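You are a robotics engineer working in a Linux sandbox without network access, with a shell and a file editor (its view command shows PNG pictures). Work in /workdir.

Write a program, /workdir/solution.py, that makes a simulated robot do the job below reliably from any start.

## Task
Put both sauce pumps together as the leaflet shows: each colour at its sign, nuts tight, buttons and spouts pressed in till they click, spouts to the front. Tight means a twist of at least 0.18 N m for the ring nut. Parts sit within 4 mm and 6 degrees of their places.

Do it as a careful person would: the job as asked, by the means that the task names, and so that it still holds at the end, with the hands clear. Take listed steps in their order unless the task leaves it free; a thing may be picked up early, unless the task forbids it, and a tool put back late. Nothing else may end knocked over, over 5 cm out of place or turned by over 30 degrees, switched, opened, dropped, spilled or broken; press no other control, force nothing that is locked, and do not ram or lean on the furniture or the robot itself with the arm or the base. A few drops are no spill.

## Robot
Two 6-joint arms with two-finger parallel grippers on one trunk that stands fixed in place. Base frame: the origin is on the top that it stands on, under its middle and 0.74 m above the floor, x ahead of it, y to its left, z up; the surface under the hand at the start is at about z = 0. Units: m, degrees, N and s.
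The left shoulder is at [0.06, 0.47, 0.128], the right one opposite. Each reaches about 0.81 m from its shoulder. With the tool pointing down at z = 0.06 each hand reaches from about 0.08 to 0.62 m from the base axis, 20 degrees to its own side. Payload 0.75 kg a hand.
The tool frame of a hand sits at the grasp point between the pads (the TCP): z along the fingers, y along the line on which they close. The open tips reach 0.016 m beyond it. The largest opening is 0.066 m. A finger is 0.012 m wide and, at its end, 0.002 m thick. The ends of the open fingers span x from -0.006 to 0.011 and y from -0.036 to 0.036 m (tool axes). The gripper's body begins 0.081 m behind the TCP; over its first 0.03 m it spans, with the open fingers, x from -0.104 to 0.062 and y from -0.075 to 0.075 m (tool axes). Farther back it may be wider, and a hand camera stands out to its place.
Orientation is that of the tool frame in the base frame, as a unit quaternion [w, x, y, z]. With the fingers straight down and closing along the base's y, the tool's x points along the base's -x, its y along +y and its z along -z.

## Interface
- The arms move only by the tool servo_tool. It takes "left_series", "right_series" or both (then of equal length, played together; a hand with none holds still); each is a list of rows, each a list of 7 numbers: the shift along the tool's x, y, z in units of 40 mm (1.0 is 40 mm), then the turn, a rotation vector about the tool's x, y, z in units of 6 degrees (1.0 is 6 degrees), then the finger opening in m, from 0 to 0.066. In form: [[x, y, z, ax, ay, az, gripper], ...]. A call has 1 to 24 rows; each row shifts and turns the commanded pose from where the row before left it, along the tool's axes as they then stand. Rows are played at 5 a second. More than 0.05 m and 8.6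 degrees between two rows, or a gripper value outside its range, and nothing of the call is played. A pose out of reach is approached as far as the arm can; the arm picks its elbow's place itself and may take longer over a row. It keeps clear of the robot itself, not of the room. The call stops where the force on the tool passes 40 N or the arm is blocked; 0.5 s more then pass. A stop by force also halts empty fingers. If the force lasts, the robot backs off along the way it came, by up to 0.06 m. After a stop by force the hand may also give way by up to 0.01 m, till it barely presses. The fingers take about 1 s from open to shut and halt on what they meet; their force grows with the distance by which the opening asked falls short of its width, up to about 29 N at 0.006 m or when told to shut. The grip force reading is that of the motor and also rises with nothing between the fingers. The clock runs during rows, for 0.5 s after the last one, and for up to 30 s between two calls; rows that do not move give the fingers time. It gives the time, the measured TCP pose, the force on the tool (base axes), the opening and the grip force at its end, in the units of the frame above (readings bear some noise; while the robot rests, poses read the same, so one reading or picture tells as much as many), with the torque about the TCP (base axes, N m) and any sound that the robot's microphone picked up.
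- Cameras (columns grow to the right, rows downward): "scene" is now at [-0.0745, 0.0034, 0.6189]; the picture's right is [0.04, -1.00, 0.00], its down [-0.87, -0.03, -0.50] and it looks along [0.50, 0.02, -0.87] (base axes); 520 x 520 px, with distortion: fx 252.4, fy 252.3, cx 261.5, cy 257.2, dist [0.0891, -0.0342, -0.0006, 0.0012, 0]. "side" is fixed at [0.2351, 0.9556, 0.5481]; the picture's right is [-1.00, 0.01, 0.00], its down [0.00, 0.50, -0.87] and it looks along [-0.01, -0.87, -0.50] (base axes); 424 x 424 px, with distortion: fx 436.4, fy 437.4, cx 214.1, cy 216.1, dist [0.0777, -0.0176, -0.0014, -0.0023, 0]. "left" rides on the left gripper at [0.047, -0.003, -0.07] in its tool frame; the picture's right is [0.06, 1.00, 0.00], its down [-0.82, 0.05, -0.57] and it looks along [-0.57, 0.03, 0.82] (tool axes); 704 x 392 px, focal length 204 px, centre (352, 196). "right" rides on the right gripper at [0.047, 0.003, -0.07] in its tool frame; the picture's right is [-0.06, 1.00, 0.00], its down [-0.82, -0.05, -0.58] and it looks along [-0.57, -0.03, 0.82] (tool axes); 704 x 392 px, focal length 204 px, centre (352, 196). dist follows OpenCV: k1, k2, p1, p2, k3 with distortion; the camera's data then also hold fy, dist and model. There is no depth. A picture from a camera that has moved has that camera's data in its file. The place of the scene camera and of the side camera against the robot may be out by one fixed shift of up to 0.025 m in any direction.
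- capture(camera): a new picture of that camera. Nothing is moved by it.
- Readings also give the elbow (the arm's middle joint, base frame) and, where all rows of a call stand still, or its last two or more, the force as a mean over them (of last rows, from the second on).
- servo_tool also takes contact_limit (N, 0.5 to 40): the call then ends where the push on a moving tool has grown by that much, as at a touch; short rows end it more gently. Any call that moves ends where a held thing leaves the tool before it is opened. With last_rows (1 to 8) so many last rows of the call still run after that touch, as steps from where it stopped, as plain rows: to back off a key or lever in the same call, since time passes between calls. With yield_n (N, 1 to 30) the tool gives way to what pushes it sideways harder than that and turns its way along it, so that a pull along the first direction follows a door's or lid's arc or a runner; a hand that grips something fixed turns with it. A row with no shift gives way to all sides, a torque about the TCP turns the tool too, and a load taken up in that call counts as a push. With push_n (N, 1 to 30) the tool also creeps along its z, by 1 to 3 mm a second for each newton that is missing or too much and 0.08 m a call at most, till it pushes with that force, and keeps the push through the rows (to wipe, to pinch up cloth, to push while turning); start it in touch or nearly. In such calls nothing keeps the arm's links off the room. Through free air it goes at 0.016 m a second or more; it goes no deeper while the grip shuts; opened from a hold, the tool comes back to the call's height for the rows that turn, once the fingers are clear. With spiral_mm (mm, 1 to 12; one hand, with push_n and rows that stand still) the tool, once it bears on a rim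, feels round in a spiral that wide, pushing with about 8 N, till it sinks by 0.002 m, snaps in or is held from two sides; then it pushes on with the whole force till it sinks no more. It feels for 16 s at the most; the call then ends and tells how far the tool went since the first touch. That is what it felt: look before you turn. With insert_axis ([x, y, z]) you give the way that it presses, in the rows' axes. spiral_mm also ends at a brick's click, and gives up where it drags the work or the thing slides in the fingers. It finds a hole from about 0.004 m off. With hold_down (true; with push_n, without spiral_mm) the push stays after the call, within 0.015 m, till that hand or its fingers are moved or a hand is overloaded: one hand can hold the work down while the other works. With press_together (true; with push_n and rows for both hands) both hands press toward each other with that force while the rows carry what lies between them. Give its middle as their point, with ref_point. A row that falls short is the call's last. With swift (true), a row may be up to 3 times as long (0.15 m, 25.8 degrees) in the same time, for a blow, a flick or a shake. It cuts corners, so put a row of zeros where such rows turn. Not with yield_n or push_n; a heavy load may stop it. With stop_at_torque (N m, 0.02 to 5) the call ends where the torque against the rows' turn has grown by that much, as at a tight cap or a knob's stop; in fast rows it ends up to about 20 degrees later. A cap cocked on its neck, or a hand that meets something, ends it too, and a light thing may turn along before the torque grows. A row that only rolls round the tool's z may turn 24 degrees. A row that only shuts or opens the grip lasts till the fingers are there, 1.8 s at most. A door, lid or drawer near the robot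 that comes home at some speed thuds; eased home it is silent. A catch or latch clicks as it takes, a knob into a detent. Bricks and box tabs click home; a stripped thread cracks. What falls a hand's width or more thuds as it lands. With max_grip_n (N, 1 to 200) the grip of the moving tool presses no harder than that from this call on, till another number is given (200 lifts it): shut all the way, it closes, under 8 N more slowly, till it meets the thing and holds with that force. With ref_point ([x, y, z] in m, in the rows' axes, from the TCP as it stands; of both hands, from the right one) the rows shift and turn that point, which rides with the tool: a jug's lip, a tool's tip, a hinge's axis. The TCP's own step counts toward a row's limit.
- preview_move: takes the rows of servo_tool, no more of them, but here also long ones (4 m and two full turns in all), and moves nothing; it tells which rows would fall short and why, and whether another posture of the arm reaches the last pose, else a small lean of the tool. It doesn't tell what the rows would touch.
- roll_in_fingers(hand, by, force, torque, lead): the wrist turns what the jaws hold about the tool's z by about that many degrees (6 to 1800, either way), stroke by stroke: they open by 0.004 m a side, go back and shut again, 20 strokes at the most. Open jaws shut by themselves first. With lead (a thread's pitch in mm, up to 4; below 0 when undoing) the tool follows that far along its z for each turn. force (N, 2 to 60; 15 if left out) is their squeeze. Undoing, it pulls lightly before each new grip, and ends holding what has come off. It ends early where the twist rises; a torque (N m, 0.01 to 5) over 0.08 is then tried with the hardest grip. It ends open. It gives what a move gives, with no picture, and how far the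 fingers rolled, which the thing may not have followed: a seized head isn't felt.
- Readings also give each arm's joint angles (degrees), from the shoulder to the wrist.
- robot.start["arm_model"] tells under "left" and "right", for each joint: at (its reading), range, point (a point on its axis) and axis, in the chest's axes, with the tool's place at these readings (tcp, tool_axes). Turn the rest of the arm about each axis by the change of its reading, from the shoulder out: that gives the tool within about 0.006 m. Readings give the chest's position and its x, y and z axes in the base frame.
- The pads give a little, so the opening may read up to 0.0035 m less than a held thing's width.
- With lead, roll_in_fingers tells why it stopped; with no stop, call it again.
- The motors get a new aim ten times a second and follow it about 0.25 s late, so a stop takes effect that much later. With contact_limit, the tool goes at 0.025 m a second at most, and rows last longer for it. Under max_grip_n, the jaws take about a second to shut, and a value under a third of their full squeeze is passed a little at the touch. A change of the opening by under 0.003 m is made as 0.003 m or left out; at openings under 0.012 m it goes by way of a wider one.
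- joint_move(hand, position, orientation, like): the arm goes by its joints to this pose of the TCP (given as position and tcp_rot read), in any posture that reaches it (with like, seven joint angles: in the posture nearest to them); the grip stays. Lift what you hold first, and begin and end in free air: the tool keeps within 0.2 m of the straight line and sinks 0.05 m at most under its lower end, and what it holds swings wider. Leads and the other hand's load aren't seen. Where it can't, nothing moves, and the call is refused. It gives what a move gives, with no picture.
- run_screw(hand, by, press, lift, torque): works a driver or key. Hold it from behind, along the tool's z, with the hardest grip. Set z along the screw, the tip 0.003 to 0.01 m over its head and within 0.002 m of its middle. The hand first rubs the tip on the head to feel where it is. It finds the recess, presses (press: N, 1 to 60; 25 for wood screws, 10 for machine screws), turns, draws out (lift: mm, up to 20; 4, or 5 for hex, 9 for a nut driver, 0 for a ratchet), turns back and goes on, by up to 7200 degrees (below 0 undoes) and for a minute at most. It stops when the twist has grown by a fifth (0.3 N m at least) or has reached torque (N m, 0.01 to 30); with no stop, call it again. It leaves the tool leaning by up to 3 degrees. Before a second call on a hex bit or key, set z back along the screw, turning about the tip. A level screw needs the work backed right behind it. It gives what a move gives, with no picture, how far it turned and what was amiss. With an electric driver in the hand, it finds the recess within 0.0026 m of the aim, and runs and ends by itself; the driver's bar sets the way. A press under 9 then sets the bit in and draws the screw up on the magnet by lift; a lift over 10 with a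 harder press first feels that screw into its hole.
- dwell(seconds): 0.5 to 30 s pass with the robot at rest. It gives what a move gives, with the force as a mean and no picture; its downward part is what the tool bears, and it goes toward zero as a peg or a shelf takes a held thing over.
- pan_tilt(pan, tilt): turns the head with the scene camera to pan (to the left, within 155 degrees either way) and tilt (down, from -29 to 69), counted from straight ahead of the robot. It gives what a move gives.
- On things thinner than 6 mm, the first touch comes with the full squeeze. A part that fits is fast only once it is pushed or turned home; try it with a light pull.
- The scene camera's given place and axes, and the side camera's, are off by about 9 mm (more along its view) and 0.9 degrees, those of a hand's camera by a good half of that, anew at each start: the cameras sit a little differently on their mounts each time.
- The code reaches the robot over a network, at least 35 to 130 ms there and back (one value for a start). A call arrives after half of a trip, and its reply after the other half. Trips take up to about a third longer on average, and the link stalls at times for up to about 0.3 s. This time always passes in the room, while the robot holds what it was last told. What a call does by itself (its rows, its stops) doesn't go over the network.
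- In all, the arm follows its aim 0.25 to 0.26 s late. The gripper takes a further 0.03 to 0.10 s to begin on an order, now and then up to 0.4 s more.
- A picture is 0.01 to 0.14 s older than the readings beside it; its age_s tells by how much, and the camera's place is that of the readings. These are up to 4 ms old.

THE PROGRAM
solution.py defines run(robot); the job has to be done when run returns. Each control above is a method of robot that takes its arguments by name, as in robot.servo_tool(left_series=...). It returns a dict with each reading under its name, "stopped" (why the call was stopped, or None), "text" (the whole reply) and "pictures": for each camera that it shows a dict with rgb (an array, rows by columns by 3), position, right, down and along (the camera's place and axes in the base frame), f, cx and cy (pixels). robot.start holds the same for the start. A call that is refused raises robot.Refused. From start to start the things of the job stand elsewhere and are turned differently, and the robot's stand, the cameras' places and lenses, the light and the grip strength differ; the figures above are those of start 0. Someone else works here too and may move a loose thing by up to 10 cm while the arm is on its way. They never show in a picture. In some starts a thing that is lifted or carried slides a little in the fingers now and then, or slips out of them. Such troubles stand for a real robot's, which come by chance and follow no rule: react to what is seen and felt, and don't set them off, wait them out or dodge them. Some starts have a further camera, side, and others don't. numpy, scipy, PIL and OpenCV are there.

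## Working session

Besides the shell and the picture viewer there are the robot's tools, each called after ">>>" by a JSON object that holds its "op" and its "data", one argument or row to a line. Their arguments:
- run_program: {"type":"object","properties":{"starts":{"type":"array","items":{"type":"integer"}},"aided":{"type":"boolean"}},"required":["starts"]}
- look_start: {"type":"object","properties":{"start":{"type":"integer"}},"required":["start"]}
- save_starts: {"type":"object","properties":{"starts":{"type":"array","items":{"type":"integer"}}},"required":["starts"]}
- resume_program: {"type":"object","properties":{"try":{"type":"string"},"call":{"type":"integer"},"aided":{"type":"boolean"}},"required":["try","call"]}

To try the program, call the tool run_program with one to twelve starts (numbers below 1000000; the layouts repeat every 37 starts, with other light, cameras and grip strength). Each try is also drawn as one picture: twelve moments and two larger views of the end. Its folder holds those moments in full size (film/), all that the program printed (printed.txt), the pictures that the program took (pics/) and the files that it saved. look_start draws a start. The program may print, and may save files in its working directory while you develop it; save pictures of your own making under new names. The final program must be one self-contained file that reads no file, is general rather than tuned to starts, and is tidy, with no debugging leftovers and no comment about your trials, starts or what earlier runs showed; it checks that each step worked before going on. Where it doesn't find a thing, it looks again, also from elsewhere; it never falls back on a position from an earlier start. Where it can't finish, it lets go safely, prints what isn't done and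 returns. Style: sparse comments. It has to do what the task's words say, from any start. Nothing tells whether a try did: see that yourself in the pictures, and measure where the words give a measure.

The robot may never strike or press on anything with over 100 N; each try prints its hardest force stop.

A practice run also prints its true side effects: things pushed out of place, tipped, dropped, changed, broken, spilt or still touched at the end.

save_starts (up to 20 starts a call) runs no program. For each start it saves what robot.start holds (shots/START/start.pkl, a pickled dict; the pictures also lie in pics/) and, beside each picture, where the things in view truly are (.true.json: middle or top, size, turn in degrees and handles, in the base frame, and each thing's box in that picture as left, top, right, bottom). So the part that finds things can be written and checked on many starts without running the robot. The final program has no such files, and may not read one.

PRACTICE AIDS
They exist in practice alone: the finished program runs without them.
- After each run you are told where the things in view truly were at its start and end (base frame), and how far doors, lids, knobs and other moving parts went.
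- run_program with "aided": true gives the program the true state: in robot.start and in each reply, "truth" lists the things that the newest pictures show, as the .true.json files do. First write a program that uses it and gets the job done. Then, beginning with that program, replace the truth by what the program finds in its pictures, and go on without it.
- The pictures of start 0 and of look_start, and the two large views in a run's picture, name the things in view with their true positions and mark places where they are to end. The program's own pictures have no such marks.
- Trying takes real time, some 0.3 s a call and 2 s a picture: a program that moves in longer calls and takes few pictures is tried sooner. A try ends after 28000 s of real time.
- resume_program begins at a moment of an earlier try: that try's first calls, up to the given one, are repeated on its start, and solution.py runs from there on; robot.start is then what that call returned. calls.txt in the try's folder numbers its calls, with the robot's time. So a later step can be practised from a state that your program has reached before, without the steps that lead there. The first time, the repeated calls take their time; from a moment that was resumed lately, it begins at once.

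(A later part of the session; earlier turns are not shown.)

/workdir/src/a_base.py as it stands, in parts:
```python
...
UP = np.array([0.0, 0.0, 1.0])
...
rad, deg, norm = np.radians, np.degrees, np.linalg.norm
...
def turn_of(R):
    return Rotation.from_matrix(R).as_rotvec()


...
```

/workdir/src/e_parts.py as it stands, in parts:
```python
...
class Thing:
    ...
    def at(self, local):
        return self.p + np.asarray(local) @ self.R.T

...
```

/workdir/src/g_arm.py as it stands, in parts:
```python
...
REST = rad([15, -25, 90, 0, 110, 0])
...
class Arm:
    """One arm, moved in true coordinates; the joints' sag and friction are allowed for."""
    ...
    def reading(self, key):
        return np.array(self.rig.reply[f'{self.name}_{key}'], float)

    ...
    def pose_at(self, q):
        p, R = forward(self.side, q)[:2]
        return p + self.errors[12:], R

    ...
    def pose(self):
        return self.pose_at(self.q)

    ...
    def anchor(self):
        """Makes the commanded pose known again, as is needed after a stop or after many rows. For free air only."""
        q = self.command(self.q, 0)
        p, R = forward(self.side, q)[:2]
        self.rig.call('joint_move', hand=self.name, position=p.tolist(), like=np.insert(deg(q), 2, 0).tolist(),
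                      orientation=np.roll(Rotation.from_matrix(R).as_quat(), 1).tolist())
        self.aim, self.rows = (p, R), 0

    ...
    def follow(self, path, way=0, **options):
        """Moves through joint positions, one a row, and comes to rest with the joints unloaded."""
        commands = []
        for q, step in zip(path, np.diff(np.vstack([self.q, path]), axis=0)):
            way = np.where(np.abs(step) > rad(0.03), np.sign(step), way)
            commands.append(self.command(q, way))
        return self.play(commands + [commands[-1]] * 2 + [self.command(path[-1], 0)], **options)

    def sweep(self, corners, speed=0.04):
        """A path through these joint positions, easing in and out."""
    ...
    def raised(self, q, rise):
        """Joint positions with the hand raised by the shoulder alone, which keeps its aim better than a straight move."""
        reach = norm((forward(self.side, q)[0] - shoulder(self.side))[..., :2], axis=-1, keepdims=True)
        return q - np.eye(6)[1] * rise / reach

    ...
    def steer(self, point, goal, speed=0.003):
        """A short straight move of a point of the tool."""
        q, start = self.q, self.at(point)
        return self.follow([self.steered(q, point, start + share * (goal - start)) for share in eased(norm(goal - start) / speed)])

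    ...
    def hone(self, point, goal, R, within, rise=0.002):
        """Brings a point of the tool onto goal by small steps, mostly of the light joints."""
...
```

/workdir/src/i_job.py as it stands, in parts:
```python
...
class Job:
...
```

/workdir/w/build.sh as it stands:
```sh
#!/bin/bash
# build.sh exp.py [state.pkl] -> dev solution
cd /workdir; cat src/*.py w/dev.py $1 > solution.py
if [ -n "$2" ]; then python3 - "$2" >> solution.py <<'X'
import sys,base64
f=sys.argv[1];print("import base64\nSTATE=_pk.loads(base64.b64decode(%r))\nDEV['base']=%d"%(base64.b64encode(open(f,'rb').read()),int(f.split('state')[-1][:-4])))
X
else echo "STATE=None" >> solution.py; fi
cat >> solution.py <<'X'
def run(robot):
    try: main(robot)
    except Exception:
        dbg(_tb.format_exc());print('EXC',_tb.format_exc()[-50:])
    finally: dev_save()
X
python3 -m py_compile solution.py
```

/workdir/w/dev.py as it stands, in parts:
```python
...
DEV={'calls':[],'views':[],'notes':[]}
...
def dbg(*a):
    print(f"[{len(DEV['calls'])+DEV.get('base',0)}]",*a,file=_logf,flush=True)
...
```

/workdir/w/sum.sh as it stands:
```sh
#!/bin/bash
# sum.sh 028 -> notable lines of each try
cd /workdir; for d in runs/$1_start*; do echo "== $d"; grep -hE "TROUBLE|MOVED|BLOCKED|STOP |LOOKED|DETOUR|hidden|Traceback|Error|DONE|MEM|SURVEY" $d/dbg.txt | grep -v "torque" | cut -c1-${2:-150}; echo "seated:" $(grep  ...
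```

>>> {"op": "run_program", "data": {
  "starts": [5,8,9,14,15,16,31],
  "aided": true
}}

```text
start 5: the program ran to its end; ended at 1090 s after 558 calls; force stops 0; side effects: none; picture: runs/030_start5/film.png
truly, at the start (base frame, m): sauce stand middle [0.277, -0.006, 0.071], turned -172.0 degrees; pump barrel middle [0.359, 0.232, 0.054], turned -80.0 degrees; valve ball middle [0.325, 0.096, 0.008], turned -3.0 degrees; pump spring middle [0.438, 0.289, 0.033], turned -75.0 degrees; red plunger middle [0.299, -0.39, 0.04], turned 101.0 degrees; pump barrel middle [0.389, -0.211, 0.054], turned 166.0 degrees; valve ball middle [0.246, -0.286, 0.016], turned 137.0 degrees; pump spring middle [0.206, -0.338, 0.025], turned -30.0 degrees; yellow plunger middle [0.214, 0.147, 0.032], turned -6.0 degrees; ring nut middle [0.27, 0.322, 0.022], turned -78.0 degrees; red pump button middle [0.305, 0.196, 0.022], turned 4.0 degrees; spout middle [0.396, 0.182, 0.044], turned -78.0 degrees; ring nut middle [0.311, -0.229, 0.022], turned 9.0 degrees; yellow pump button middle [0.301, -0.305, 0.022], turned -84.0 degrees; spout middle [0.404, -0.381, 0.044], turned -84.0 degrees; grey parts tray middle [0.34, 0.26, 0.015], turned -78.0 degrees
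truly, at the end (base frame, m): sauce stand middle [0.277, -0.006, 0.071], turned -172.0 degrees; pump barrel middle [0.339, -0.013, 0.107], turned -96.0 degrees; pump spring middle [0.219, -0.03, 0.096], turned -137.0 degrees; red plunger middle [0.338, -0.013, 0.153], turned 52.0 degrees; pump barrel middle [0.22, -0.029, 0.107], turned -168.0 degrees; pump spring middle [0.338, -0.013, 0.096], turned -147.0 degrees; yellow plunger middle [0.22, -0.029, 0.153], turned -22.0 degrees; ring nut middle [0.22, -0.029, 0.143], turned -89.0 degrees; red pump button middle [0.338, -0.013, 0.188], turned -11.0 degrees; spout middle [0.326, 0.079, 0.162], turned -172.0 degrees; ring nut middle [0.339, -0.013, 0.143], turned -170.0 degrees; yellow pump button middle [0.22, -0.029, 0.188], turned -54.0 degrees; spout middle [0.206, 0.062, 0.162], turned -170.0 degrees; purple parts tray middle [0.356, -0.298, 0.015], turned -84.0 degrees; grey parts tray middle [0.34, 0.26, 0.015], turned -78.0 degrees; sauce pump leaflet middle [0.596, 0.392, 0.133], turned -90.0 degrees
UNDONE []

start 8: the program ran to its end; ended at 1338 s after 691 calls; force stops 0; side effects: none; picture: runs/030_start8/film.png
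truly, at the start (base frame, m): sauce stand middle [0.348, -0.134, 0.071], turned -74.0 degrees; pump barrel middle [0.369, 0.274, 0.054], turned 50.0 degrees; valve ball middle [0.249, -0.023, 0.008], turned 171.0 degrees; pump spring middle [0.349, 0.128, 0.033], turned -69.0 degrees; red plunger middle [0.342, -0.544, 0.032], turned 69.0 degrees; pump barrel middle [0.349, -0.343, 0.054], turned 176.0 degrees; valve ball middle [0.205, -0.28, 0.008], turned -140.0 degrees; pump spring middle [0.354, -0.424, 0.033], turned 119.0 degrees; yellow plunger middle [0.345, 0.218, 0.04], turned -147.0 degrees; ring nut middle [0.29, 0.256, 0.022], turned -93.0 degrees; red pump button middle [0.286, 0.179, 0.022], turned -93.0 degrees; spout middle [0.375, 0.088, 0.044], turned -93.0 degrees; ring nut middle [0.285, -0.335, 0.022], turned -90.0 degrees; yellow pump button middle [0.282, -0.4, 0.022], turned -177.0 degrees; spout middle [0.379, -0.498, 0.044], turned -90.0 degrees; grey parts tray middle [0.341, 0.178, 0.015], turned -93.0 degrees
truly, at the end (base frame, m): sauce stand middle [0.348, -0.134, 0.071], turned -74.0 degrees; valve ball middle [0.38, -0.187, 0.073], turned -10.0 degrees; pump spring middle [0.346, -0.072, 0.096], turned -94.0 degrees; red plunger middle [0.346, -0.072, 0.153], turned -139.0 degrees; pump barrel middle [0.38, -0.187, 0.107], turned -173.0 degrees; pump spring middle [0.38, -0.188, 0.096], turned 156.0 degrees; yellow plunger middle [0.379, -0.187, 0.153], turned 141.0 degrees; ring nut middle [0.346, -0.072, 0.143], turned -74.0 degrees; red pump button middle [0.346, -0.072, 0.188], turned -144.0 degrees; spout middle [0.292, 0.039, 0.012], turned -76.0 degrees; ring nut middle [0.379, -0.187, 0.143], turned -118.0 degrees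; yellow pump button middle [0.379, -0.187, 0.188], turned -154.0 degrees; spout middle [0.379, -0.498, 0.044], turned -90.0 degrees; purple parts tray middle [0.34, -0.41, 0.015], turned -90.0 degrees; grey parts tray middle [0.341, 0.178, 0.015], turned -93.0 degrees; sauce pump leaflet middle [0.585, 0.267, 0.133], turned -90.0 degrees
Trying again: the ball is not where it was
Trying again: the red button does not go in
Trying again: the seat is out of reach
Trying again: there is no place for the spout
Trying again: there is no place for the spout
Trying again: there is no place for the spout
UNDONE [('spout', 'red')]

start 9: the program ran to its end; ended at 1173 s after 609 calls; force stops 0; side effects: none; picture: runs/030_start9/film.png
truly, at the start (base frame, m): sauce stand middle [0.298, -0.066, 0.071], turned 92.0 degrees; pump barrel middle [0.41, 0.298, 0.054], turned -90.0 degrees; valve ball middle [0.346, 0.247, 0.016], turned -35.0 degrees; pump spring middle [0.237, 0.125, 0.033], turned 145.0 degrees; red plunger middle [0.38, -0.322, 0.04], turned 14.0 degrees; pump barrel middle [0.413, -0.377, 0.054], turned -120.0 degrees; valve ball middle [0.462, -0.589, 0.008], turned 124.0 degrees; pump spring middle [0.301, -0.456, 0.033], turned -37.0 degrees; yellow plunger middle [0.337, 0.298, 0.04], turned -102.0 degrees; ring nut middle [0.268, 0.285, 0.022], turned -120.0 degrees; red pump button middle [0.285, 0.208, 0.022], turned -90.0 degrees; spout middle [0.379, 0.122, 0.044], turned -90.0 degrees; ring nut middle [0.29, -0.294, 0.022], turned -84.0 degrees; yellow pump button middle [0.298, -0.37, 0.022], turned -84.0 degrees; spout middle [0.4, -0.446, 0.044], turned -84.0 degrees; grey parts tray middle [0.34, 0.21, 0.015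], turned -90.0 degrees
truly, at the end (base frame, m): sauce stand middle [0.299, -0.066, 0.071], turned 92.0 degrees; pump barrel middle [0.281, -0.007, 0.107], turned -127.0 degrees; valve ball middle [0.281, -0.007, 0.073], turned 86.0 degrees; pump spring middle [0.281, -0.007, 0.096], turned 143.0 degrees; red plunger middle [0.286, -0.126, 0.153], turned 51.0 degrees; pump barrel middle [0.286, -0.127, 0.107], turned -91.0 degrees; pump spring middle [0.286, -0.127, 0.096], turned 14.0 degrees; yellow plunger middle [0.281, -0.007, 0.153], turned -142.0 degrees; ring nut middle [0.282, -0.006, 0.143], turned -141.0 degrees; red pump button middle [0.286, -0.126, 0.188], turned -53.0 degrees; spout middle [0.374, -0.004, 0.162], turned 91.0 degrees; ring nut middle [0.285, -0.126, 0.143], turned 11.0 degrees; yellow pump button middle [0.281, -0.007, 0.188], turned -107.0 degrees; spout middle [0.377, -0.123, 0.162], turned 93.0 degrees; purple parts tray middle [0.352, -0.363, 0.015], turned -84.0 degrees; grey parts tray middle [0.34, 0.21, 0.015], turned -90.0 degrees
UNDONE []

start 14: the program ran to its end; ended at 1135 s after 566 calls; force stops 0; side effects: none; picture: runs/030_start14/film.png
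truly, at the start (base frame, m): sauce stand middle [0.296, -0.025, 0.071], turned 47.0 degrees; pump barrel middle [0.35, 0.246, 0.054], turned -34.0 degrees; valve ball middle [0.457, 0.272, 0.019], turned 122.0 degrees; pump spring middle [0.179, 0.374, 0.013], turned 80.0 degrees; red plunger middle [0.474, -0.408, 0.032], turned 71.0 degrees; pump barrel middle [0.401, -0.237, 0.054], turned -92.0 degrees; valve ball middle [0.381, -0.33, 0.016], turned -111.0 degrees; pump spring middle [0.346, -0.225, 0.033], turned 137.0 degrees; yellow plunger middle [0.355, 0.324, 0.04], turned -50.0 degrees; ring nut middle [0.295, 0.354, 0.022], turned -99.0 degrees; red pump button middle [0.282, 0.278, 0.022], turned -99.0 degrees; spout middle [0.361, 0.178, 0.044], turned -99.0 degrees; ring nut middle [0.275, -0.247, 0.022], turned -92.0 degrees; yellow pump button middle [0.262, -0.342, 0.022], turned -10.0 degrees; spout middle [0.365, -0.412, 0.044], turned -92.0 degrees; grey parts tray middle [0.337, 0.271, 0.015], turned -99.0 degrees
truly, at the end (base frame, m): sauce stand middle [0.296, -0.025, 0.071], turned 47.0 degrees; pump barrel middle [0.326, 0.029, 0.107], turned -41.0 degrees; valve ball middle [0.326, 0.029, 0.073], turned -164.0 degrees; pump spring middle [0.326, 0.029, 0.096], turned 99.0 degrees; red plunger middle [0.243, -0.059, 0.153], turned 124.0 degrees; pump barrel middle [0.243, -0.059, 0.107], turned -45.0 degrees; yellow plunger middle [0.326, 0.028, 0.153], turned -80.0 degrees; ring nut middle [0.326, 0.029, 0.143], turned 143.0 degrees; red pump button middle [0.243, -0.059, 0.188], turned -160.0 degrees; spout middle [0.392, -0.035, 0.162], turned 45.0 degrees; ring nut middle [0.243, -0.058, 0.143], turned -65.0 degrees; yellow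 pump button middle [0.326, 0.028, 0.188], turned 113.0 degrees; spout middle [0.31, -0.122, 0.162], turned 47.0 degrees; purple parts tray middle [0.328, -0.323, 0.015], turned -92.0 degrees; grey parts tray middle [0.337, 0.271, 0.015], turned -99.0 degrees; sauce pump leaflet middle [0.597, 0.332, 0.133], turned -92.0 degrees
UNDONE []

start 15: the program ran to its end; ended at 1191 s after 627 calls; force stops 0; side effects: none; picture: runs/030_start15/film.png
truly, at the start (base frame, m): sauce stand middle [0.274, 0.003, 0.071], turned 178.0 degrees; pump barrel middle [0.418, 0.343, 0.054], turned 61.0 degrees; valve ball middle [0.244, 0.221, 0.016], turned 136.0 degrees; pump spring middle [0.346, 0.351, 0.033], turned -164.0 degrees; red plunger middle [0.351, -0.167, 0.04], turned -138.0 degrees; pump barrel middle [0.411, -0.16, 0.054], turned -80.0 degrees; valve ball middle [0.118, -0.27, 0.008], turned 54.0 degrees; pump spring middle [0.434, -0.226, 0.033], turned -179.0 degrees; yellow plunger middle [0.151, 0.288, 0.01], turned 58.0 degrees; ring nut middle [0.282, 0.389, 0.022], turned -89.0 degrees; red pump button middle [0.263, 0.287, 0.022], turned -7.0 degrees; spout middle [0.379, 0.228, 0.043], turned -89.0 degrees; ring nut middle [0.29, -0.194, 0.022], turned -80.0 degrees; yellow pump button middle [0.286, -0.282, 0.022], turned -54.0 degrees; spout middle [0.41, -0.339, 0.044], turned -80.0 degrees; grey parts tray middle [0.339, 0.315, 0.015], turned -89.0 degrees
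truly, at the end (base frame, m): sauce stand middle [0.274, 0.003, 0.071], turned 178.0 degrees; pump barrel middle [0.214, -0.01, 0.107], turned 6.0 degrees; valve ball middle [0.214, -0.01, 0.073], turned 2.0 degrees; pump spring middle [0.213, -0.009, 0.096], turned 153.0 degrees; red plunger middle [0.333, -0.015, 0.153], turned -123.0 degrees; pump barrel middle [0.332, -0.015, 0.107], turned -60.0 degrees; valve ball middle [0.332, -0.015, 0.073], turned -99.0 degrees; pump spring middle [0.332, -0.015, 0.096], turned -149.0 degrees; yellow plunger middle [0.213, -0.01, 0.153], turned 176.0 degrees; ring nut middle [0.213, -0.01, 0.143], turned -98.0 degrees; red pump button middle [0.333, -0.015, 0.188], turned 84.0 degrees; spout middle [0.336, 0.077, 0.162], turned 179.0 degrees; ring nut middle [0.333, -0.015, 0.143], turned -112.0 degrees; yellow pump button middle [0.213, -0.01, 0.188], turned -16.0 degrees; spout middle [0.216, 0.082, 0.162], turned 179.0 degrees; grey parts tray middle [0.339, 0.315, 0.015], turned -89.0 degrees
UNDONE []

start 16: the program ran to its end; ended at 2319 s after 1177 calls; force stops 0; side effects: none; picture: runs/030_start16/film.png
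truly, at the start (base frame, m): sauce stand middle [0.246, -0.034, 0.071], turned 11.0 degrees; pump barrel middle [0.357, 0.363, 0.054], turned -29.0 degrees; valve ball middle [0.5, 0.066, 0.008], turned -87.0 degrees; pump spring middle [0.36, 0.29, 0.033], turned 47.0 degrees; red plunger middle [0.339, -0.339, 0.04], turned -18.0 degrees; pump barrel middle [0.361, -0.207, 0.054], turned 58.0 degrees; pump spring middle [0.394, -0.302, 0.033], turned 86.0 degrees; yellow plunger middle [0.41, 0.232, 0.04], turned -93.0 degrees; ring nut middle [0.291, 0.346, 0.022], turned -93.0 degrees; red pump button middle [0.287, 0.246, 0.022], turned -121.0 degrees; spout middle [0.376, 0.178, 0.044], turned -93.0 degrees; ring nut middle [0.287, -0.222, 0.022], turned -94.0 degrees; yellow pump button middle [0.282, -0.298, 0.022], turned -94.0 degrees; spout middle [0.37, -0.391, 0.044], turned -94.0 degrees; purple parts tray middle [0.337, -0.3, 0.015], turned -94.0 degrees; grey parts tray middle [0.342, 0.268, 0.015], turned -93.0 degrees
truly, at the end (base frame, m): sauce stand middle [0.246, -0.034, 0.071], turned 11.0 degrees; pump barrel middle [0.184, -0.03, 0.107], turned -88.0 degrees; pump spring middle [0.302, -0.007, 0.096], turned 9.0 degrees; red plunger middle [0.184, -0.03, 0.153], turned -25.0 degrees; pump barrel middle [0.302, -0.007, 0.107], turned 77.0 degrees; pump spring middle [0.184, -0.03, 0.096], turned 122.0 degrees; yellow plunger middle [0.302, -0.008, 0.153], turned -100.0 degrees; ring nut middle [0.184, -0.031, 0.143], turned -107.0 degrees; red pump button middle [0.184, -0.03, 0.188], turned -165.0 degrees; spout middle [0.202, -0.121, 0.162], turned 11.0 degrees; ring nut middle [0.302, -0.008, 0.143], turned -82.0 degrees; yellow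 pump button middle [0.302, -0.008, 0.188], turned 25.0 degrees; spout middle [0.319, -0.098, 0.162], turned 10.0 degrees; grey parts tray middle [0.341, 0.269, 0.015], turned -93.0 degrees; purple parts tray middle [0.356, -0.223, 0.015], turned -84.0 degrees; sauce pump leaflet middle [0.6, 0.358, 0.133], turned -93.0 degrees
Trying again: a ball is not in sight
Trying again: a ball is not in sight
Trying again: the yellow button is not where it was
Trying again: the spout is not where it was
UNDONE []

start 31: the program ran to its end; ended at 1228 s after 639 calls; force stops 0; side effects: none; picture: runs/030_start31/film.png
truly, at the start (base frame, m): sauce stand middle [0.233, -0.14, 0.071], turned -165.0 degrees; pump barrel middle [0.385, 0.3, 0.046], turned 66.0 degrees; valve ball middle [0.205, 0.174, 0.008], turned -149.0 degrees; pump spring middle [0.257, 0.026, 0.025], turned -14.0 degrees; red plunger middle [0.522, -0.524, 0.01], turned -106.0 degrees; pump barrel middle [0.354, -0.357, 0.054], turned 1.0 degrees; valve ball middle [0.221, -0.441, 0.016], turned 112.0 degrees; pump spring middle [0.347, -0.453, 0.033], turned -176.0 degrees; yellow plunger middle [0.353, 0.143, 0.04], turned 161.0 degrees; ring nut middle [0.285, 0.235, 0.022], turned -90.0 degrees; red pump button middle [0.285, 0.158, 0.022], turned -90.0 degrees; spout middle [0.379, 0.072, 0.044], turned -90.0 degrees; ring nut middle [0.268, -0.375, 0.022], turned -89.0 degrees; yellow pump button middle [0.27, -0.452, 0.022], turned -88.0 degrees; spout middle [0.366, -0.535, 0.044], turned -88.0 degrees; purple parts tray middle [0.325, -0.448, 0.015], turned -89.0 degrees
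truly, at the end (base frame, m): sauce stand middle [0.233, -0.14, 0.071], turned -165.0 degrees; pump barrel middle [0.179, -0.17, 0.107], turned -28.0 degrees; valve ball middle [0.179, -0.17, 0.073], turned 170.0 degrees; pump spring middle [0.179, -0.17, 0.096], turned -37.0 degrees; red plunger middle [0.294, -0.14, 0.153], turned -112.0 degrees; pump barrel middle [0.295, -0.14, 0.107], turned 49.0 degrees; pump spring middle [0.294, -0.14, 0.096], turned -114.0 degrees; yellow plunger middle [0.179, -0.17, 0.153], turned 73.0 degrees; ring nut middle [0.179, -0.17, 0.143], turned -91.0 degrees; red pump button middle [0.294, -0.14, 0.188], turned -97.0 degrees; spout middle [0.152, -0.082, 0.162], turned -160.0 degrees; ring nut middle [0.295, -0.139, 0.143], turned -98.0 degrees; yellow pump button middle [0.179, -0.17, 0.188], turned -29.0 degrees; spout middle [0.27, -0.05, 0.162], turned -164.0 degrees; purple parts tray middle [0.325, -0.448, 0.015], turned -88.0 degrees; sauce pump leaflet middle [0.582, 0.246, 0.133], turned -93.0 degrees
Trying again: no clear way
UNDONE []
```

```bash
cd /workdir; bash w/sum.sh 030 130
```

```text
== runs/030_start14
[82] SURVEY {} but74 but73 plu58 plu61 nut60 nut52 bar66 bar59 spo53 spo47 spr45 spr34 bal72 bal50
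[158] DETOUR? inf 3.0
[566] DONE 1134.7 []
[566] MEM 386 CPU 77
seated: bar2.40 bar2.33 bal1.50 bal1.54 spr5.74 spr2.47 plu1.69 plu1.34 nut2.16 nut2.46 but1.98 but2.44 spo1.78 spo1.59
stand min: 0.33,71 0.45,111 0.47,94 0.51,101 seeks 1
== runs/030_start15
[74] SURVEY {} but67 but75 plu64 plu57 nut60 nut49 bar68 bar60 spo55 spo51 spr51 spr41 bal79 bal71
[209] DETOUR? inf 7.5
[224]   in hand MOVED [ 0.03  0.37 -2.  ] [ 0.02 -8.92 -0.7 ] score 0.33 width 8.7 ERR 1,0,-2 t108/99
[228] DETOUR? 10.6 2.4
[488]   BLOCKED
[497]   BLOCKED
[522]   BLOCKED
[627] DONE 1190.7 []
[627] MEM 373 CPU 78
seated: bar2.36 bar2.47 bal1.95 bal2.06 spr3.61 spr5.01 plu1.59 plu2.11 nut2.43 nut2.22 but2.40 but2.16 spo1.80 spo1.69
stand min: 0.44,96 0.45,105 0.47,122 0.48,50 seeks 0
== runs/030_start16
[249] SURVEY {'ball': 1} but68 but78 plu62 plu62 nut53 nut52 bar66 bar54 spo55 spo46 spr47 spr39 bal77
[313] TROUBLE a ball is not in sight
[562] LOOKED 34 {'ball': 1}
[562] TROUBLE a ball is not in sight
[634] LOOKED 33 {}
[924] TROUBLE the yellow button is not where it was
[999] LOOKED 33 {}
[1075] TROUBLE the spout is not where it was
[1146] LOOKED 31 {}
[1177] DONE 2319.1 []
[1177] MEM 423 CPU 129
seated: bar2.30 bar2.24 bal1.86 bal1.88 spr3.80 spr3.16 plu1.82 plu1.59 nut2.24 nut2.28 but2.20 but1.84 spo1.98 spo1.97
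stand min: 0.40,103 0.46,44 0.49,142 0.49,91 seeks 42
== runs/030_start31
[74] SURVEY {} but66 but75 plu63 plu62 nut61 nut55 bar71 bar57 spo55 spo42 spr50 spr34 bal79 bal50
[120]   in hand MOVED [4.02 1.43 4.85] [-0.84  2.96  0.61] score 0.45 width 36.3 ERR -2,-1,-3 t5/3
[207] DETOUR? inf 8.4
[207] TROUBLE no clear way
[283] LOOKED 34 {}
[283] DETOUR? inf 8.3
[302] DETOUR? 11.3 2.7
[387]   in hand MOVED [0.21 0.13 1.5 ] [-0.06 -5.96 -0.03] score 0.26 width 50.1 ERR -1,-2,1 t4/0
[639] DONE 1227.6 []
[639] MEM 384 CPU 98
seated: bar1.81 bar2.30 bal1.99 bal1.56 spr3.31 spr3.90 plu1.58 plu1.90 nut1.88 nut2.31 but2.34 but2.18 spo0.66 spo1.21 spo1.76
stand min: 0.41,172 0.42,76 0.43,133 0.44,77 seeks 0
== runs/030_start5
[74] SURVEY {} but68 but75 plu54 plu58 nut64 nut57 bar67 bar62 spo56 spo48 spr54 spr36 bal84 bal80
[120]   in hand MOVED [4.63 0.61 4.7 ] [-0.32  4.04  0.25] score 0.49 width 36.4 ERR -2,-1,-4 t6/3
[121]   BLOCKED
[177]   in hand MOVED [-3.74 -0.01  4.33] [ 0. -3. -0.] score 0.39 width 24.5 ERR 0,0,-5 t2/2
[181]   in hand MOVED [0.04 0.25 0.01] [-0. -0. -0.] score 0.52 width 24.5 ERR 0,1,-0 t4/5
[558] DONE 1089.4 []
[558] MEM 376 CPU 61
seated: bar2.37 bar2.42 bal2.04 bal1.74 spr3.64 spr3.75 plu1.47 plu1.30 nut2.24 nut2.57 but2.36 but2.19 spo1.74 spo1.97
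stand min: 0.46,108 0.47,113 0.47,124 0.51,154 seeks 0
== runs/030_start8
[74] SURVEY {} but73 but73 plu43 plu60 nut65 nut50 bar71 bar67 spo49 spo43 spr44 spr39 bal78 bal66
[145] TROUBLE the ball is not where it was
[221] LOOKED 34 {}
[289] DETOUR? inf 0.2
[558]   BLOCKED
[566]   BLOCKED
[580]   BLOCKED
[591]   BLOCKED
[608]   BLOCKED
[617]   BLOCKED
[619] TROUBLE the red button does not go in
[657] DETOUR? inf 3.7
[677]   in hand MOVED [-4.58  0.17  1.58] [-0.07 -5.97 -0.04] score 0.41 width 9.6 ERR -2,0,3 t6/1
[677] TROUBLE the seat is out of reach
[678] TROUBLE there is no place for the spout
[679] TROUBLE there is no place for the spout
[679] TROUBLE there is no place for the spout
[691] DONE 1337.7 [('spout', 'red'), ('spout', 'yellow')]
[691] MEM 381 CPU 90
seated: bar2.33 bar2.45 bal1.51 bal1.91 spr1.87 spr9.57 plu1.83 plu1.99 nut2.23 nut2.40 but2.26 but2.16
stand min: 0.51,155 0.51,156 0.52,102 0.53,107 seeks 0
== runs/030_start9
[74] SURVEY {} but70 but74 plu56 plu60 nut58 nut45 bar66 bar58 spo50 spo43 spr43 spr40 bal76 bal66
[470]   BLOCKED
[482]   BLOCKED
[490]   BLOCKED
[499]   BLOCKED
[511]   BLOCKED
[609] DONE 1173.0 []
[609] MEM 378 CPU 62
seated: bar2.46 bar2.23 bal1.64 bal1.74 spr3.29 spr3.18 plu1.66 plu1.82 nut2.52 nut2.12 but2.00 but2.11 spo0.86 spo1.73 spo1.45
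stand min: 0.35,117 0.43,109 0.43,86 0.44,81 seeks 0
```

```bash
cd /workdir && awk -F'[][]' '$2>=540 && $2<=691' runs/030_start8/dbg.txt | cut -c1-150
```

```text
[548]   hone [ 0.65 -0.79  0.12] lean 1.5
[549]   in hand [ 0.18 -0.03 -0.1 ] [ 0.14 -0.24 -0.06] score 0.36 width 36.5 ERR 0,-1,-0 t1/1
[555]   hone [ 0.77 -0.42  2.98] lean 2.8
[556]   in hand [ 0.14 -0.   -0.09] [ 0.12 -0.33 -0.03] score 0.34 width 36.5 ERR -0,-1,0 t2/2
[558]   in hand [ 0.18  0.14 -0.11] [ 0.07 -0.29 -0.04] score 0.35 width 36.5 ERR -0,-0,-0 t2/2
[558]   sunk [-1.61  1.7  -0.07] [-3.5  9.1 -3.7]
[558]   BLOCKED
[560]   in hand [ 0.07  0.01 -0.05] [ 0.09 -0.37 -0.03] score 0.35 width 36.5 ERR 1,-1,-1 t3/2
[563]   hone [ 0.19 -0.69 -1.9 ] lean 1.6
[564]   in hand [ 0.1  -0.02 -0.06] [ 0.12 -0.33 -0.04] score 0.36 width 36.5 ERR -0,-1,-0 t1/1
[566]   in hand [ 0.25  0.05 -0.14] [ 0.12 -0.21 -0.07] score 0.35 width 36.5 ERR 0,-1,0 t0/1
[566]   sunk [-0.67  1.58  0.02] [  6.2 -12.2   8.6]
[566]   BLOCKED
[568]   in hand [ 0.12 -0.02 -0.07] [ 0.1  -0.28 -0.04] score 0.36 width 36.5 ERR 0,-1,0 t1/1
[577]   hone [ 0.17 -0.91 -2.25] lean 4.9
[578]   in hand [ 0.17 -0.13 -0.11] [ 0.21 -0.21  0.  ] score 0.35 width 36.5 ERR 0,-1,0 t4/4
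[580]   in hand [ 0.23 -0.12 -0.14] [ 0.2  -0.16 -0.02] score 0.35 width 36.5 ERR 0,-1,-0 t3/3
[580]   sunk [-0.32  4.71 -0.14] [-0.7  3.  -0.9]
[580]   BLOCKED
[582]   in hand [ 0.13 -0.11 -0.08] [ 0.2 -0.3 -0. ] score 0.35 width 36.5 ERR 0,-1,0 t4/4
[588]   hone [ 0.26 -0.5  -1.85] lean 1.5
[589]   in hand [ 0.13 -0.01 -0.07] [ 0.1  -0.31 -0.05] score 0.34 width 36.5 ERR 0,-0,-0 t1/1
[591]   in hand [ 0.3   0.02 -0.16] [ 0.12 -0.17 -0.08] score 0.36 width 36.5 ERR 0,-0,0 t1/1
[591]   sunk [-2.81  4.01  0.22] [ 2.4 -4.8  4.5]
[591]   BLOCKED
[593]   in hand [ 0.25  0.04 -0.13] [ 0.11 -0.2  -0.07] score 0.36 width 36.5 ERR 0,-1,0 t1/1
[603]   hone [ 2.18 -0.12 -0.52] lean 3.3
[604]   in hand [ 0.15 -0.06 -0.09] [ 0.16 -0.26 -0.02] score 0.37 width 36.5 ERR 0,-1,-0 t3/3
[605]   hone [ 0.29 -0.38 -1.11] lean 3.7
[606]   in hand [ 0.17 -0.06 -0.1 ] [ 0.16 -0.26 -0.02] score 0.36 width 36.5 ERR -0,-1,0 t3/3
[608]   in hand [ 0.14  0.06 -0.09] [ 0.08 -0.29 -0.03] score 0.35 width 36.5 ERR 0,-1,-0 t3/2
[608]   sunk [-3.07  0.47 -0.39] [ 2.1 -2.4  3.4]
[608]   BLOCKED
[610]   in hand [ 0.15 -0.06 -0.09] [ 0.1  -0.16 -0.01] score 0.37 width 36.5 ERR -0,-1,0 t3/3
[614]   hone [ 0.04 -0.47 -1.17] lean 1.8
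[615]   in hand [ 0.11  0.01 -0.07] [ 0.09 -0.34 -0.03] score 0.35 width 36.5 ERR 0,-1,0 t1/1
[617]   in hand [ 0.23  0.04 -0.13] [ 0.11 -0.2  -0.05] score 0.35 width 36.5 ERR 0,-1,-0 t1/1
[617]   sunk [0.52 0.96 0.  ] [ 4.8 -7.9  7.1]
[617]   BLOCKED
[619]   in hand [ 0.24 -0.01 -0.13] [ 0.14 -0.18 -0.06] score 0.34 width 36.5 ERR -0,-1,0 t1/1
[619] TROUBLE the red button does not go in
[623]   in hand [ 0.08 -0.06 -0.04] [ 0.11 -0.33 -0.03] score 0.38 width 36.5 ERR -0,-1,1 t1/2
[623]   stand moved [-0.16  0.09 -0.3 ] 0.1 score 0.51 n 156
[623]   rod [-1.08  0.12] score 0.35
[625]   hone [-0.31  0.26 -1.73] lean 0.2
[626]   in hand [ 0.14 -0.05 -0.07] [ 0.13 -0.3  -0.08] score 0.36 width 36.5 ERR -0,-1,-0 t0/1
[628]   in hand [ 0.37  0.13 -0.19] [ 0.05 -0.05 -0.07] score 0.35 width 36.5 ERR 0,-1,-0 t1/2
[628]   sunk [ 0.74  0.28 -8.32] [ 2.7 -3.9  0. ]
[629]   press 6 [346.08 -72.08 174.38] [-3.8  6.6  2.2] [-0.    0.1   0.04 -0.02  0.11 -0.02]
[630]   press 10 [346.4  -72.61 173.75] [ 4.2 -9.5 13.2] [-0.02  0.15  0.1   0.04 -0.1  -0.05]
[631]   EXTRA {'heard': 'snap'}
[631]   press 14 [346.55 -72.39 173.05] [ 3.2 -7.2 15.8] [-0.03  0.15  0.23  0.01 -0.17 -0.11]
[635]   stand moved [-0.25  0.59 -0.37] -0.0 score 0.54 n 164
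[635]   seated red button 2.26
[635]    T red pump button [346. -72. 188.] tilt 0 dyaw -70 stand [ 348. -134.   71.] -74.0
[635] STATE 635
[635] STEP button yellow 0.3 [0.3]
[635] take right yellow button tilt 0 [ 0.28 -0.4   0.01] 
[638]   relocate [-0.57 -0.79 -0.12] score 0.51
[642]   miss [ 0.87 -0.59 -0.27] width 36.5 ERR 0,-1,1 t0/0
[645]   in hand [ 0.07 -0.03  0.01] [0.01 0.08 0.  ] score 0.45 width 36.5 ERR 1,-1,1 t0/0
[647]   in hand [ 0.01 -0.   -0.01] [-0.   -0.09  0.  ] score 0.39 width 36.5 ERR 0,-1,1 t11/12
[647]   stand moved [-0.17  0.05 -0.27] -0.1 score 0.57 n 129
[647]   rod [0.38 0.31] score 0.45
[649]   hone [-0.65  0.1  -0.13] lean 0.2
[650]   in hand [0.14 0.01 0.01] [-0.04  0.2   0.01] score 0.35 width 36.5 ERR -0,-0,0 t0/0
[652]   in hand [-0.13 -0.01 -0.  ] [-0.01 -0.25 -0.  ] score 0.37 width 36.5 ERR -1,-0,1 t2/2
[652]   sunk [ 0.71 -0.48 -8.67] [-3.6 -3.3 -2.4]
[653]   EXTRA {'heard': 'snap'}
[653]   press 6 [ 380.93 -188.71  174.26] [ 3.3  3.5 14.2] [-0.04  0.13  0.12  0.02 -0.01 -0.02]
[657]   stand moved [ 0.25  0.23 -0.13] 0.0 score 0.56 n 178
[657]   seated yellow button 2.16
[657]    T yellow pump button [ 379. -187.  188.] tilt 0 dyaw -80 stand [ 348. -134.   71.] -74.0
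[657] STATE 657
[657] DETOUR? inf 3.7
[657] STEP spout red 3.7 [2.0, 2.0, inf, inf]
[657] take left spout tilt 22 [0.41 0.09 0.01] 
[662]   relocate [ 0.58 -0.12  0.01] score 0.56
[667]   miss [ 0.1  -0.48  0.98] width 9.6 ERR 0,0,-1 t0/1
[670]   in hand [ 0.03  0.04 -0.01] [-0.1  -0.02  0.05] score 0.26 width 9.6 ERR 0,1,0 t0/1
[674]   in hand [ 0.04  0.31 -0.02] [-0.24  0.01 -0.67] score 0.26 width 9.6 ERR -2,1,-1 t10/10
[674]   stand moved [-0.27  0.01 -0.24] -0.1 score 0.52 n 102
[676]   hone [ 0.32  0.11 -2.32] lean 0.2
[677]   in hand MOVED [-4.58  0.17  1.58] [-0.07 -5.97 -0.04] score 0.41 width 9.6 ERR -2,0,3 t6/1
[677] TROUBLE the seat is out of reach
[678] TROUBLE there is no place for the spout
[679] TROUBLE there is no place for the spout
[679] TROUBLE there is no place for the spout
[681]   in hand [-4.53  0.12  1.56] [-0.41 -5.86 -1.2 ] score 0.35 width 9.6 ERR -1,1,3 t2/4
[683]   in hand [-4.49  0.05  1.55] [-0.44 -5.78 -1.26] score 0.36 width 9.6 ERR -1,1,4 t0/7
[684]   set down [ 1.78 -1.6   3.67] tilt 16
[687]   relocate [-0.91 22.65  0.  ] score 0.05
[691] DONE 1337.7 [('spout', 'red'), ('spout', 'yellow')]
[691] MEM 381 CPU 90
```

```bash
cd /workdir && awk -F'[][]' '$2>=520 && $2<=548' runs/030_start8/dbg.txt | cut -c1-150; cat w/t12.py; python3 w/t12.py 030_start8 right 540:568; for s in 9 15; do grep -B7 BLOCKED runs/030_start$s/dbg.txt | grep -E "hone|sunk|rod|take" | cut -c1-120; done
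```

```text
[524]   stand moved [ 0.04  0.54 -0.11] 0.0 score 0.58 n 188
[524]   tight True [0.48 0.48 0.46 0.43 0.4  0.37 0.35 0.33 0.31 0.3  0.29 0.28 0.28 0.27 0.27]
[524]    T ring nut [ 379. -187.  143.] tilt 0 dyaw -44 stand [ 348. -134.   71.] -74.0
[524] STATE 524
[524] STEP button red 1.6 [1.6, 0.3]
[524] take left red button tilt 30 [0.29 0.18 0.01] 
[527]   relocate [ 0.21 -0.1  -0.09] score 0.54
[534]   miss [ 0.89 -0.5  -1.09] width 36.5 ERR 0,-1,-0 t0/0
[537]   in hand [-0.15 -0.02  0.08] [ 0.06 -0.35 -0.03] score 0.37 width 36.5 ERR 0,-1,-0 t0/0
[539]   in hand [ 0.08  0.   -0.05] [ 0.09 -0.33 -0.04] score 0.38 width 36.5 ERR -0,-2,-0 t1/1
[539]   stand moved [-0.03 -0.26 -0.42] 0.0 score 0.51 n 155
[539]   rod [-1.42  0.94] score 0.35
[548]   hone [ 0.65 -0.79  0.12] lean 1.5
exec(open('w/off.py').read())
job=restore(sys.argv[1]);D=job.D;a=job.arms[int(sys.argv[2])];b=D.get('base',0)
i,j=map(int,sys.argv[3].split(':'))
for n in range(i,j):
    tool,k,r=D['calls'][n-b-1]
    if 'clock' not in r: continue
    job.rig.reply=r;p,R=a.pose
    print(n,tool[:5],len(k.get(a.name+'_series',[])),a.at(PAD)*1000,'tilt %.1f'%between(R[:,2],-UP),deg(a.q).round(1),'w %.1f'%(a.width*1000),a.reading('contact_force').round(0))
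[449]   rod [0.07 0.6 ] score 0.34
[460]   hone [1.58 0.22 4.37] lean 2.9
[467]   hone [ 0.25 -0.73  0.14] lean 3.7
[470]   sunk [-1.17  1.73  0.95] [  4.8 -10.9   8.1]
[479]   hone [-0.02 -0.91 -1.3 ] lean 1.1
[482]   sunk [-0.93  1.95  1.25] [-8.5 24.5 -8.6]
[487]   hone [0.52 0.02 1.66] lean 1.1
[490]   sunk [0.13 1.68 1.16] [  4.6 -11.7   9.5]
[496]   hone [-0.19 -0.48 -2.48] lean 2.2
[499]   sunk [-1.92  2.71  1.15] [ 3.2 -8.3  7.7]
[508]   hone [ 0.43 -0.6   4.09] lean 1.3
[511]   sunk [-1.96 -0.31  0.9 ] [  7.  -17.7  12.2]
[481]   rod [-0.64  0.33] score 0.39
[485]   hone [-0.03  0.7  -2.13] lean 2.5
[488]   sunk [ 0.54 -1.29 -0.07] [-12.2  18.5 -10.8]
[493]   hone [-0.49  0.51  1.5 ] lean 5.7
[497]   sunk [ 1.07 -0.55 -0.12] [-5.4  7.8  0.5]
[510]   hone [-1.91 -0.88 -8.71] lean 7.5
[519]   hone [-0.58  0.83  2.37] lean 8.3
[522]   sunk [2.98 1.88 1.91] [-3.4  4.3  0.7]Traceback (most recent call last):
  File "/workdir/w/t12.py", line 2, in <module>
    job=restore(sys.argv[1]);D=job.D;a=job.arms[int(sys.argv[2])];b=D.get('base',0)
                                                ~~~^^^^^^^^^^^^^
ValueError: invalid literal for int() with base 10: 'right'
```

```bash
cd /workdir && python3 w/t12.py 030_start8 0 538:568; echo; python3 w/t12.py 030_start8 0 623:632; echo; python3 w/t12.py 030_start9 0 449:471 | head -3;  grep -E "^\[4[34][0-9]\] (take|STEP)" runs/030_start9/dbg.txt;  grep -E "^\[4[67][0-9]\] (take|STEP)" runs/030_start15/dbg.txt
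```

```text
538 servo 18 [340.43 -68.29 225.34] tilt 31.4 [62.6 30.8 49.6 -0.4 68.3  0.6] w 36.5 [-3.  5. -6.]
540 servo 8 [343.52 -70.3  213.97] tilt 30.6 [62.6 32.1 49.3 -0.7 68.1  1. ] w 36.5 [-2.  6. -3.]
541 servo 4 [343.28 -69.71 210.26] tilt 30.2 [62.6 32.1 49.8 -0.9 67.9  1. ] w 36.5 [-6. 14. -6.]
542 servo 4 [344.74 -70.13 206.  ] tilt 29.9 [62.6 32.6 49.7 -1.2 67.9  1.2] w 36.5 [ 3. -8.  2.]
543 servo 4 [343.76 -70.94 206.47] tilt 30.0 [62.8 32.6 49.7 -1.2 67.8  1.3] w 36.5 [  7. -14.   6.]
544 servo 4 [343.7  -70.78 205.34] tilt 29.9 [62.8 32.6 49.8 -1.3 67.8  1.3] w 36.5 [ 10. -18.   8.]
545 servo 4 [344.45 -71.28 200.6 ] tilt 30.1 [62.8 32.4 51.1 -1.6 66.4  1.4] w 36.5 [ 4. -8. -1.]
546 servo 4 [344.16 -69.83 207.6 ] tilt 31.0 [62.9 31.4 51.7 -1.9 66.   1.5] w 36.5 [  9. -15.   7.]
547 servo 4 [343.85 -70.57 207.82] tilt 31.1 [63.  31.4 51.8 -2.  65.7  1.7] w 36.5 [ 10. -17.   8.]
548 servo 4 [343.78 -70.68 206.39] tilt 31.1 [63.  31.4 52.1 -1.9 65.4  1.7] w 36.5 [ 4. -5.  1.]
550 servo 4 [343.68 -70.68 206.67] tilt 31.2 [63.  31.3 52.1 -1.9 65.5  1.7] w 36.5 [  5. -13.   5.]
551 servo 4 [344.22 -70.54 204.41] tilt 31.1 [63.  31.3 52.6 -2.3 65.   1.9] w 36.5 [ 1. -0. -4.]
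552 servo 4 [342.83 -71.62 201.26] tilt 31.2 [63.2 31.3 53.2 -2.4 64.4  2.2] w 36.5 [ 12. -22.  10.]
553 servo 4 [343.71 -70.06 207.15] tilt 32.0 [63.2 30.5 53.8 -2.8 63.8  2.1] w 36.5 [  9. -15.   7.]
554 servo 4 [342.12 -71.08 205.42] tilt 32.0 [63.4 30.5 54.2 -2.8 63.5  2.3] w 36.5 [  9. -18.   8.]
555 servo 4 [343.31 -71.02 203.51] tilt 32.2 [63.5 30.4 54.7 -3.4 62.9  2.6] w 36.5 [ 10. -18.   7.]
557 servo 9 [342.33 -69.95 201.41] tilt 31.8 [63.6 30.4 55.  -3.6 63.1  2.6] w 36.5 [-4.  9. -4.]
559 servo 7 [341.01 -68.28 207.93] tilt 32.2 [63.6 29.6 55.2 -3.7 63.2  2.5] w 36.5 [-4.  9. -6.]
561 servo 4 [342.79 -69.14 210.09] tilt 31.1 [62.5 31.  52.1 -0.5 65.9  0.6] w 36.5 [-7. 14. -9.]
562 servo 4 [344.95 -70.15 208.1 ] tilt 31.5 [62.5 31.  52.5 -0.9 65.   0.7] w 36.5 [ 3. -4.  0.]
563 servo 4 [344.36 -70.54 208.4 ] tilt 31.6 [62.5 31.  52.5 -0.8 65.   0.8] w 36.5 [  7. -12.   4.]
565 servo 10 [343.99 -70.09 201.55] tilt 30.8 [62.6 31.4 52.8 -1.1 65.   0.9] w 36.5 [  6. -12.   9.]
567 servo 7 [342.78 -67.91 207.63] tilt 31.3 [62.8 30.4 53.6 -1.4 64.7  1.3] w 36.5 [  6. -13.   6.]

624 servo 8 [344.75 -71.53 207.47] tilt 29.8 [62.5 33.1 48.6 -0.7 68.6  0.9] w 36.5 [-9. 14. -8.]
625 servo 4 [345.36 -72.27 208.39] tilt 30.2 [62.5 33.  48.6 -0.6 68.3  0.9] w 36.5 [ 1. -3.  1.]
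627 servo 10 [346.02 -72.59 193.37] tilt 28.4 [62.5 34.4 48.4 -0.7 68.7  0.9] w 36.5 [ 3. -4.  0.]
629 servo 2 [345.93 -72.23 191.81] tilt 28.1 [62.5 34.5 48.5 -0.7 68.9  0.9] w 36.5 [-4.  7.  2.]
630 servo 2 [346.24 -72.73 191.19] tilt 28.2 [62.4 34.6 48.5 -0.6 68.6  0.9] w 36.5 [  4. -10.  13.]
631 servo 2 [346.39 -72.53 190.49] tilt 28.2 [62.4 34.6 48.7 -0.7 68.6  0.8] w 36.5 [ 3. -7. 16.]

450 servo 9 [ 278.25 -124.95  203.92] tilt 29.3 [70.3 41.7 33.7 -1.2 75.2  2.8] w 36.1 [  6. -16.   6.]
451 servo 4 [ 278.53 -125.09  199.83] tilt 29.1 [70.2 41.7 34.5 -1.2 74.7  2.8] w 36.1 [  9. -25.  10.]
452 servo 4 [ 278.64 -124.43  201.21] tilt 29.6 [70.2 40.8 36.  -1.2 73.6  2.7] w 36.1 [ 1. -6.  0.]
[432] STEP button red 1.9 [1.9, 0.4]
[432] take left red button tilt 29 [0.28 0.21 0.01] 
[468] STEP button red 0.7 [0.7, 0.2]
[468] take left red button tilt 13 [0.26 0.29 0.01] 
```

```bash
cd /workdir && python3 w/t12.py 030_start15 0 481:498 | cut -c1-110; cat > w/e_h.py <<'X'
def main(robot):
    job=Job(robot);arms=job.arms
    for arm in arms: arm.anchor();arm.follow(arm.sweep([REST]))
    arm=arms[0];dice=np.random.default_rng(1);pt=np.array([0.0035,0,0.026])
    res={}
    for rep in range(4):
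      for P in ([62.6,30,49.3,0,68,1],[70,39.7,33.7,-1,75,3],[55,14,66,5,98,30]):
        q=rad(np.array(P)+dice.normal(0,1,6));p,R=arm.pose_at(q);goal=p+R@pt
        for mode in (0,1,2):
            arm.anchor();arm.follow(arm.sweep([rad([25,0,85,0,90,0])]));arm.follow(arm.sweep([arm.raised(q,0.022)],0.03))
            if mode: arm.anchor()
            arm.follow(arm.sweep([arm.raised(q,0.01),q],0.008))
            f0=Arm.follow
            def f(self,*a,**k):
                r=f0(self,*a,**k);self.anchor();return r
            if mode==2: arm.anchor();Arm.follow=f
            n=len(DEV['calls']);miss=arm.hone(pt,goal,R,0.0006,0.0025);n=len(DEV['calls'])-n
            Arm.follow=f0
            a=arm.at(pt);lean=deg(norm(turn_of(arm.pose[1]@R.T)));arm.steer(pt,a-0.012*UP);d=arm.at(pt)-a+0.012*UP
            dbg('R',P[2],mode,n//(1+(mode==2)),miss*1000,'lean %.1f'%lean,d*1000,arm.reading('contact_force').round(0))
            res.setdefault((P[2],mode),[]).append((n//(1+(mode==2)),norm(miss[:2])*1000,lean,norm(d[:2])*1000))
    for k in res: dbg('S',k,np.mean(res[k],0),np.max(res[k],0))
X
bash w/build.sh w/e_h.py
```

```text
482 servo 13 [336.44 -14.37 210.38] tilt 15.0 [60.3 32.7 44.6 -0.1 87.7  1. ] w 36.1 [-9. 14. -8.]
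483 servo 4 [335.51 -15.81 205.86] tilt 13.9 [60.2 34.  43.   0.6 89.   0.9] w 36.1 [-7. 12. -9.]
484 servo 4 [334.34 -14.55 216.03] tilt 14.1 [60.1 34.1 40.9  0.9 91.   0.9] w 36.1 [-9. 16. -8.]
485 servo 4 [333.95 -15.92 207.15] tilt 12.5 [60.1 35.8 39.4  1.2 92.3  0.9] w 36.1 [-8. 13. -9.]
487 servo 10 [334.65 -16.91 199.92] tilt 11.1 [60.  37.7 37.3  1.3 94.   0.9] w 36.1 [-12.  18. -11.]
489 servo 7 [336.15 -17.18 208.49] tilt 12.0 [59.9 37.7 35.8  1.3 94.6  0.9] w 36.1 [-0. -1. -1.]
491 servo 4 [334.72 -16.45 205.13] tilt 10.6 [59.9 39.  33.8  1.6 96.7  0.9] w 36.1 [-1. -0. -1.]
492 servo 4 [334.25 -15.6  214.86] tilt 11.3 [59.8 39.  32.   1.7 97.8  0.9] w 36.1 [-13.  21. -11.]
493 servo 4 [334.94 -16.46 203.43] tilt 9.5 [59.8 41.1 30.2  1.8 99.4  0.9] w 36.1 [-2.  0. -2.]
495 servo 9 [335.45 -16.34 199.25] tilt 8.6 [ 59.6  42.4  28.5   2.1 100.7   0.8] w 36.1 [-11.  18.  -9.]
496 servo 9 [335.8  -16.73 199.77] tilt 8.4 [ 59.5  43.5  26.3   2.4 102.    0.9] w 36.1 [-5.  8.  0.]
```

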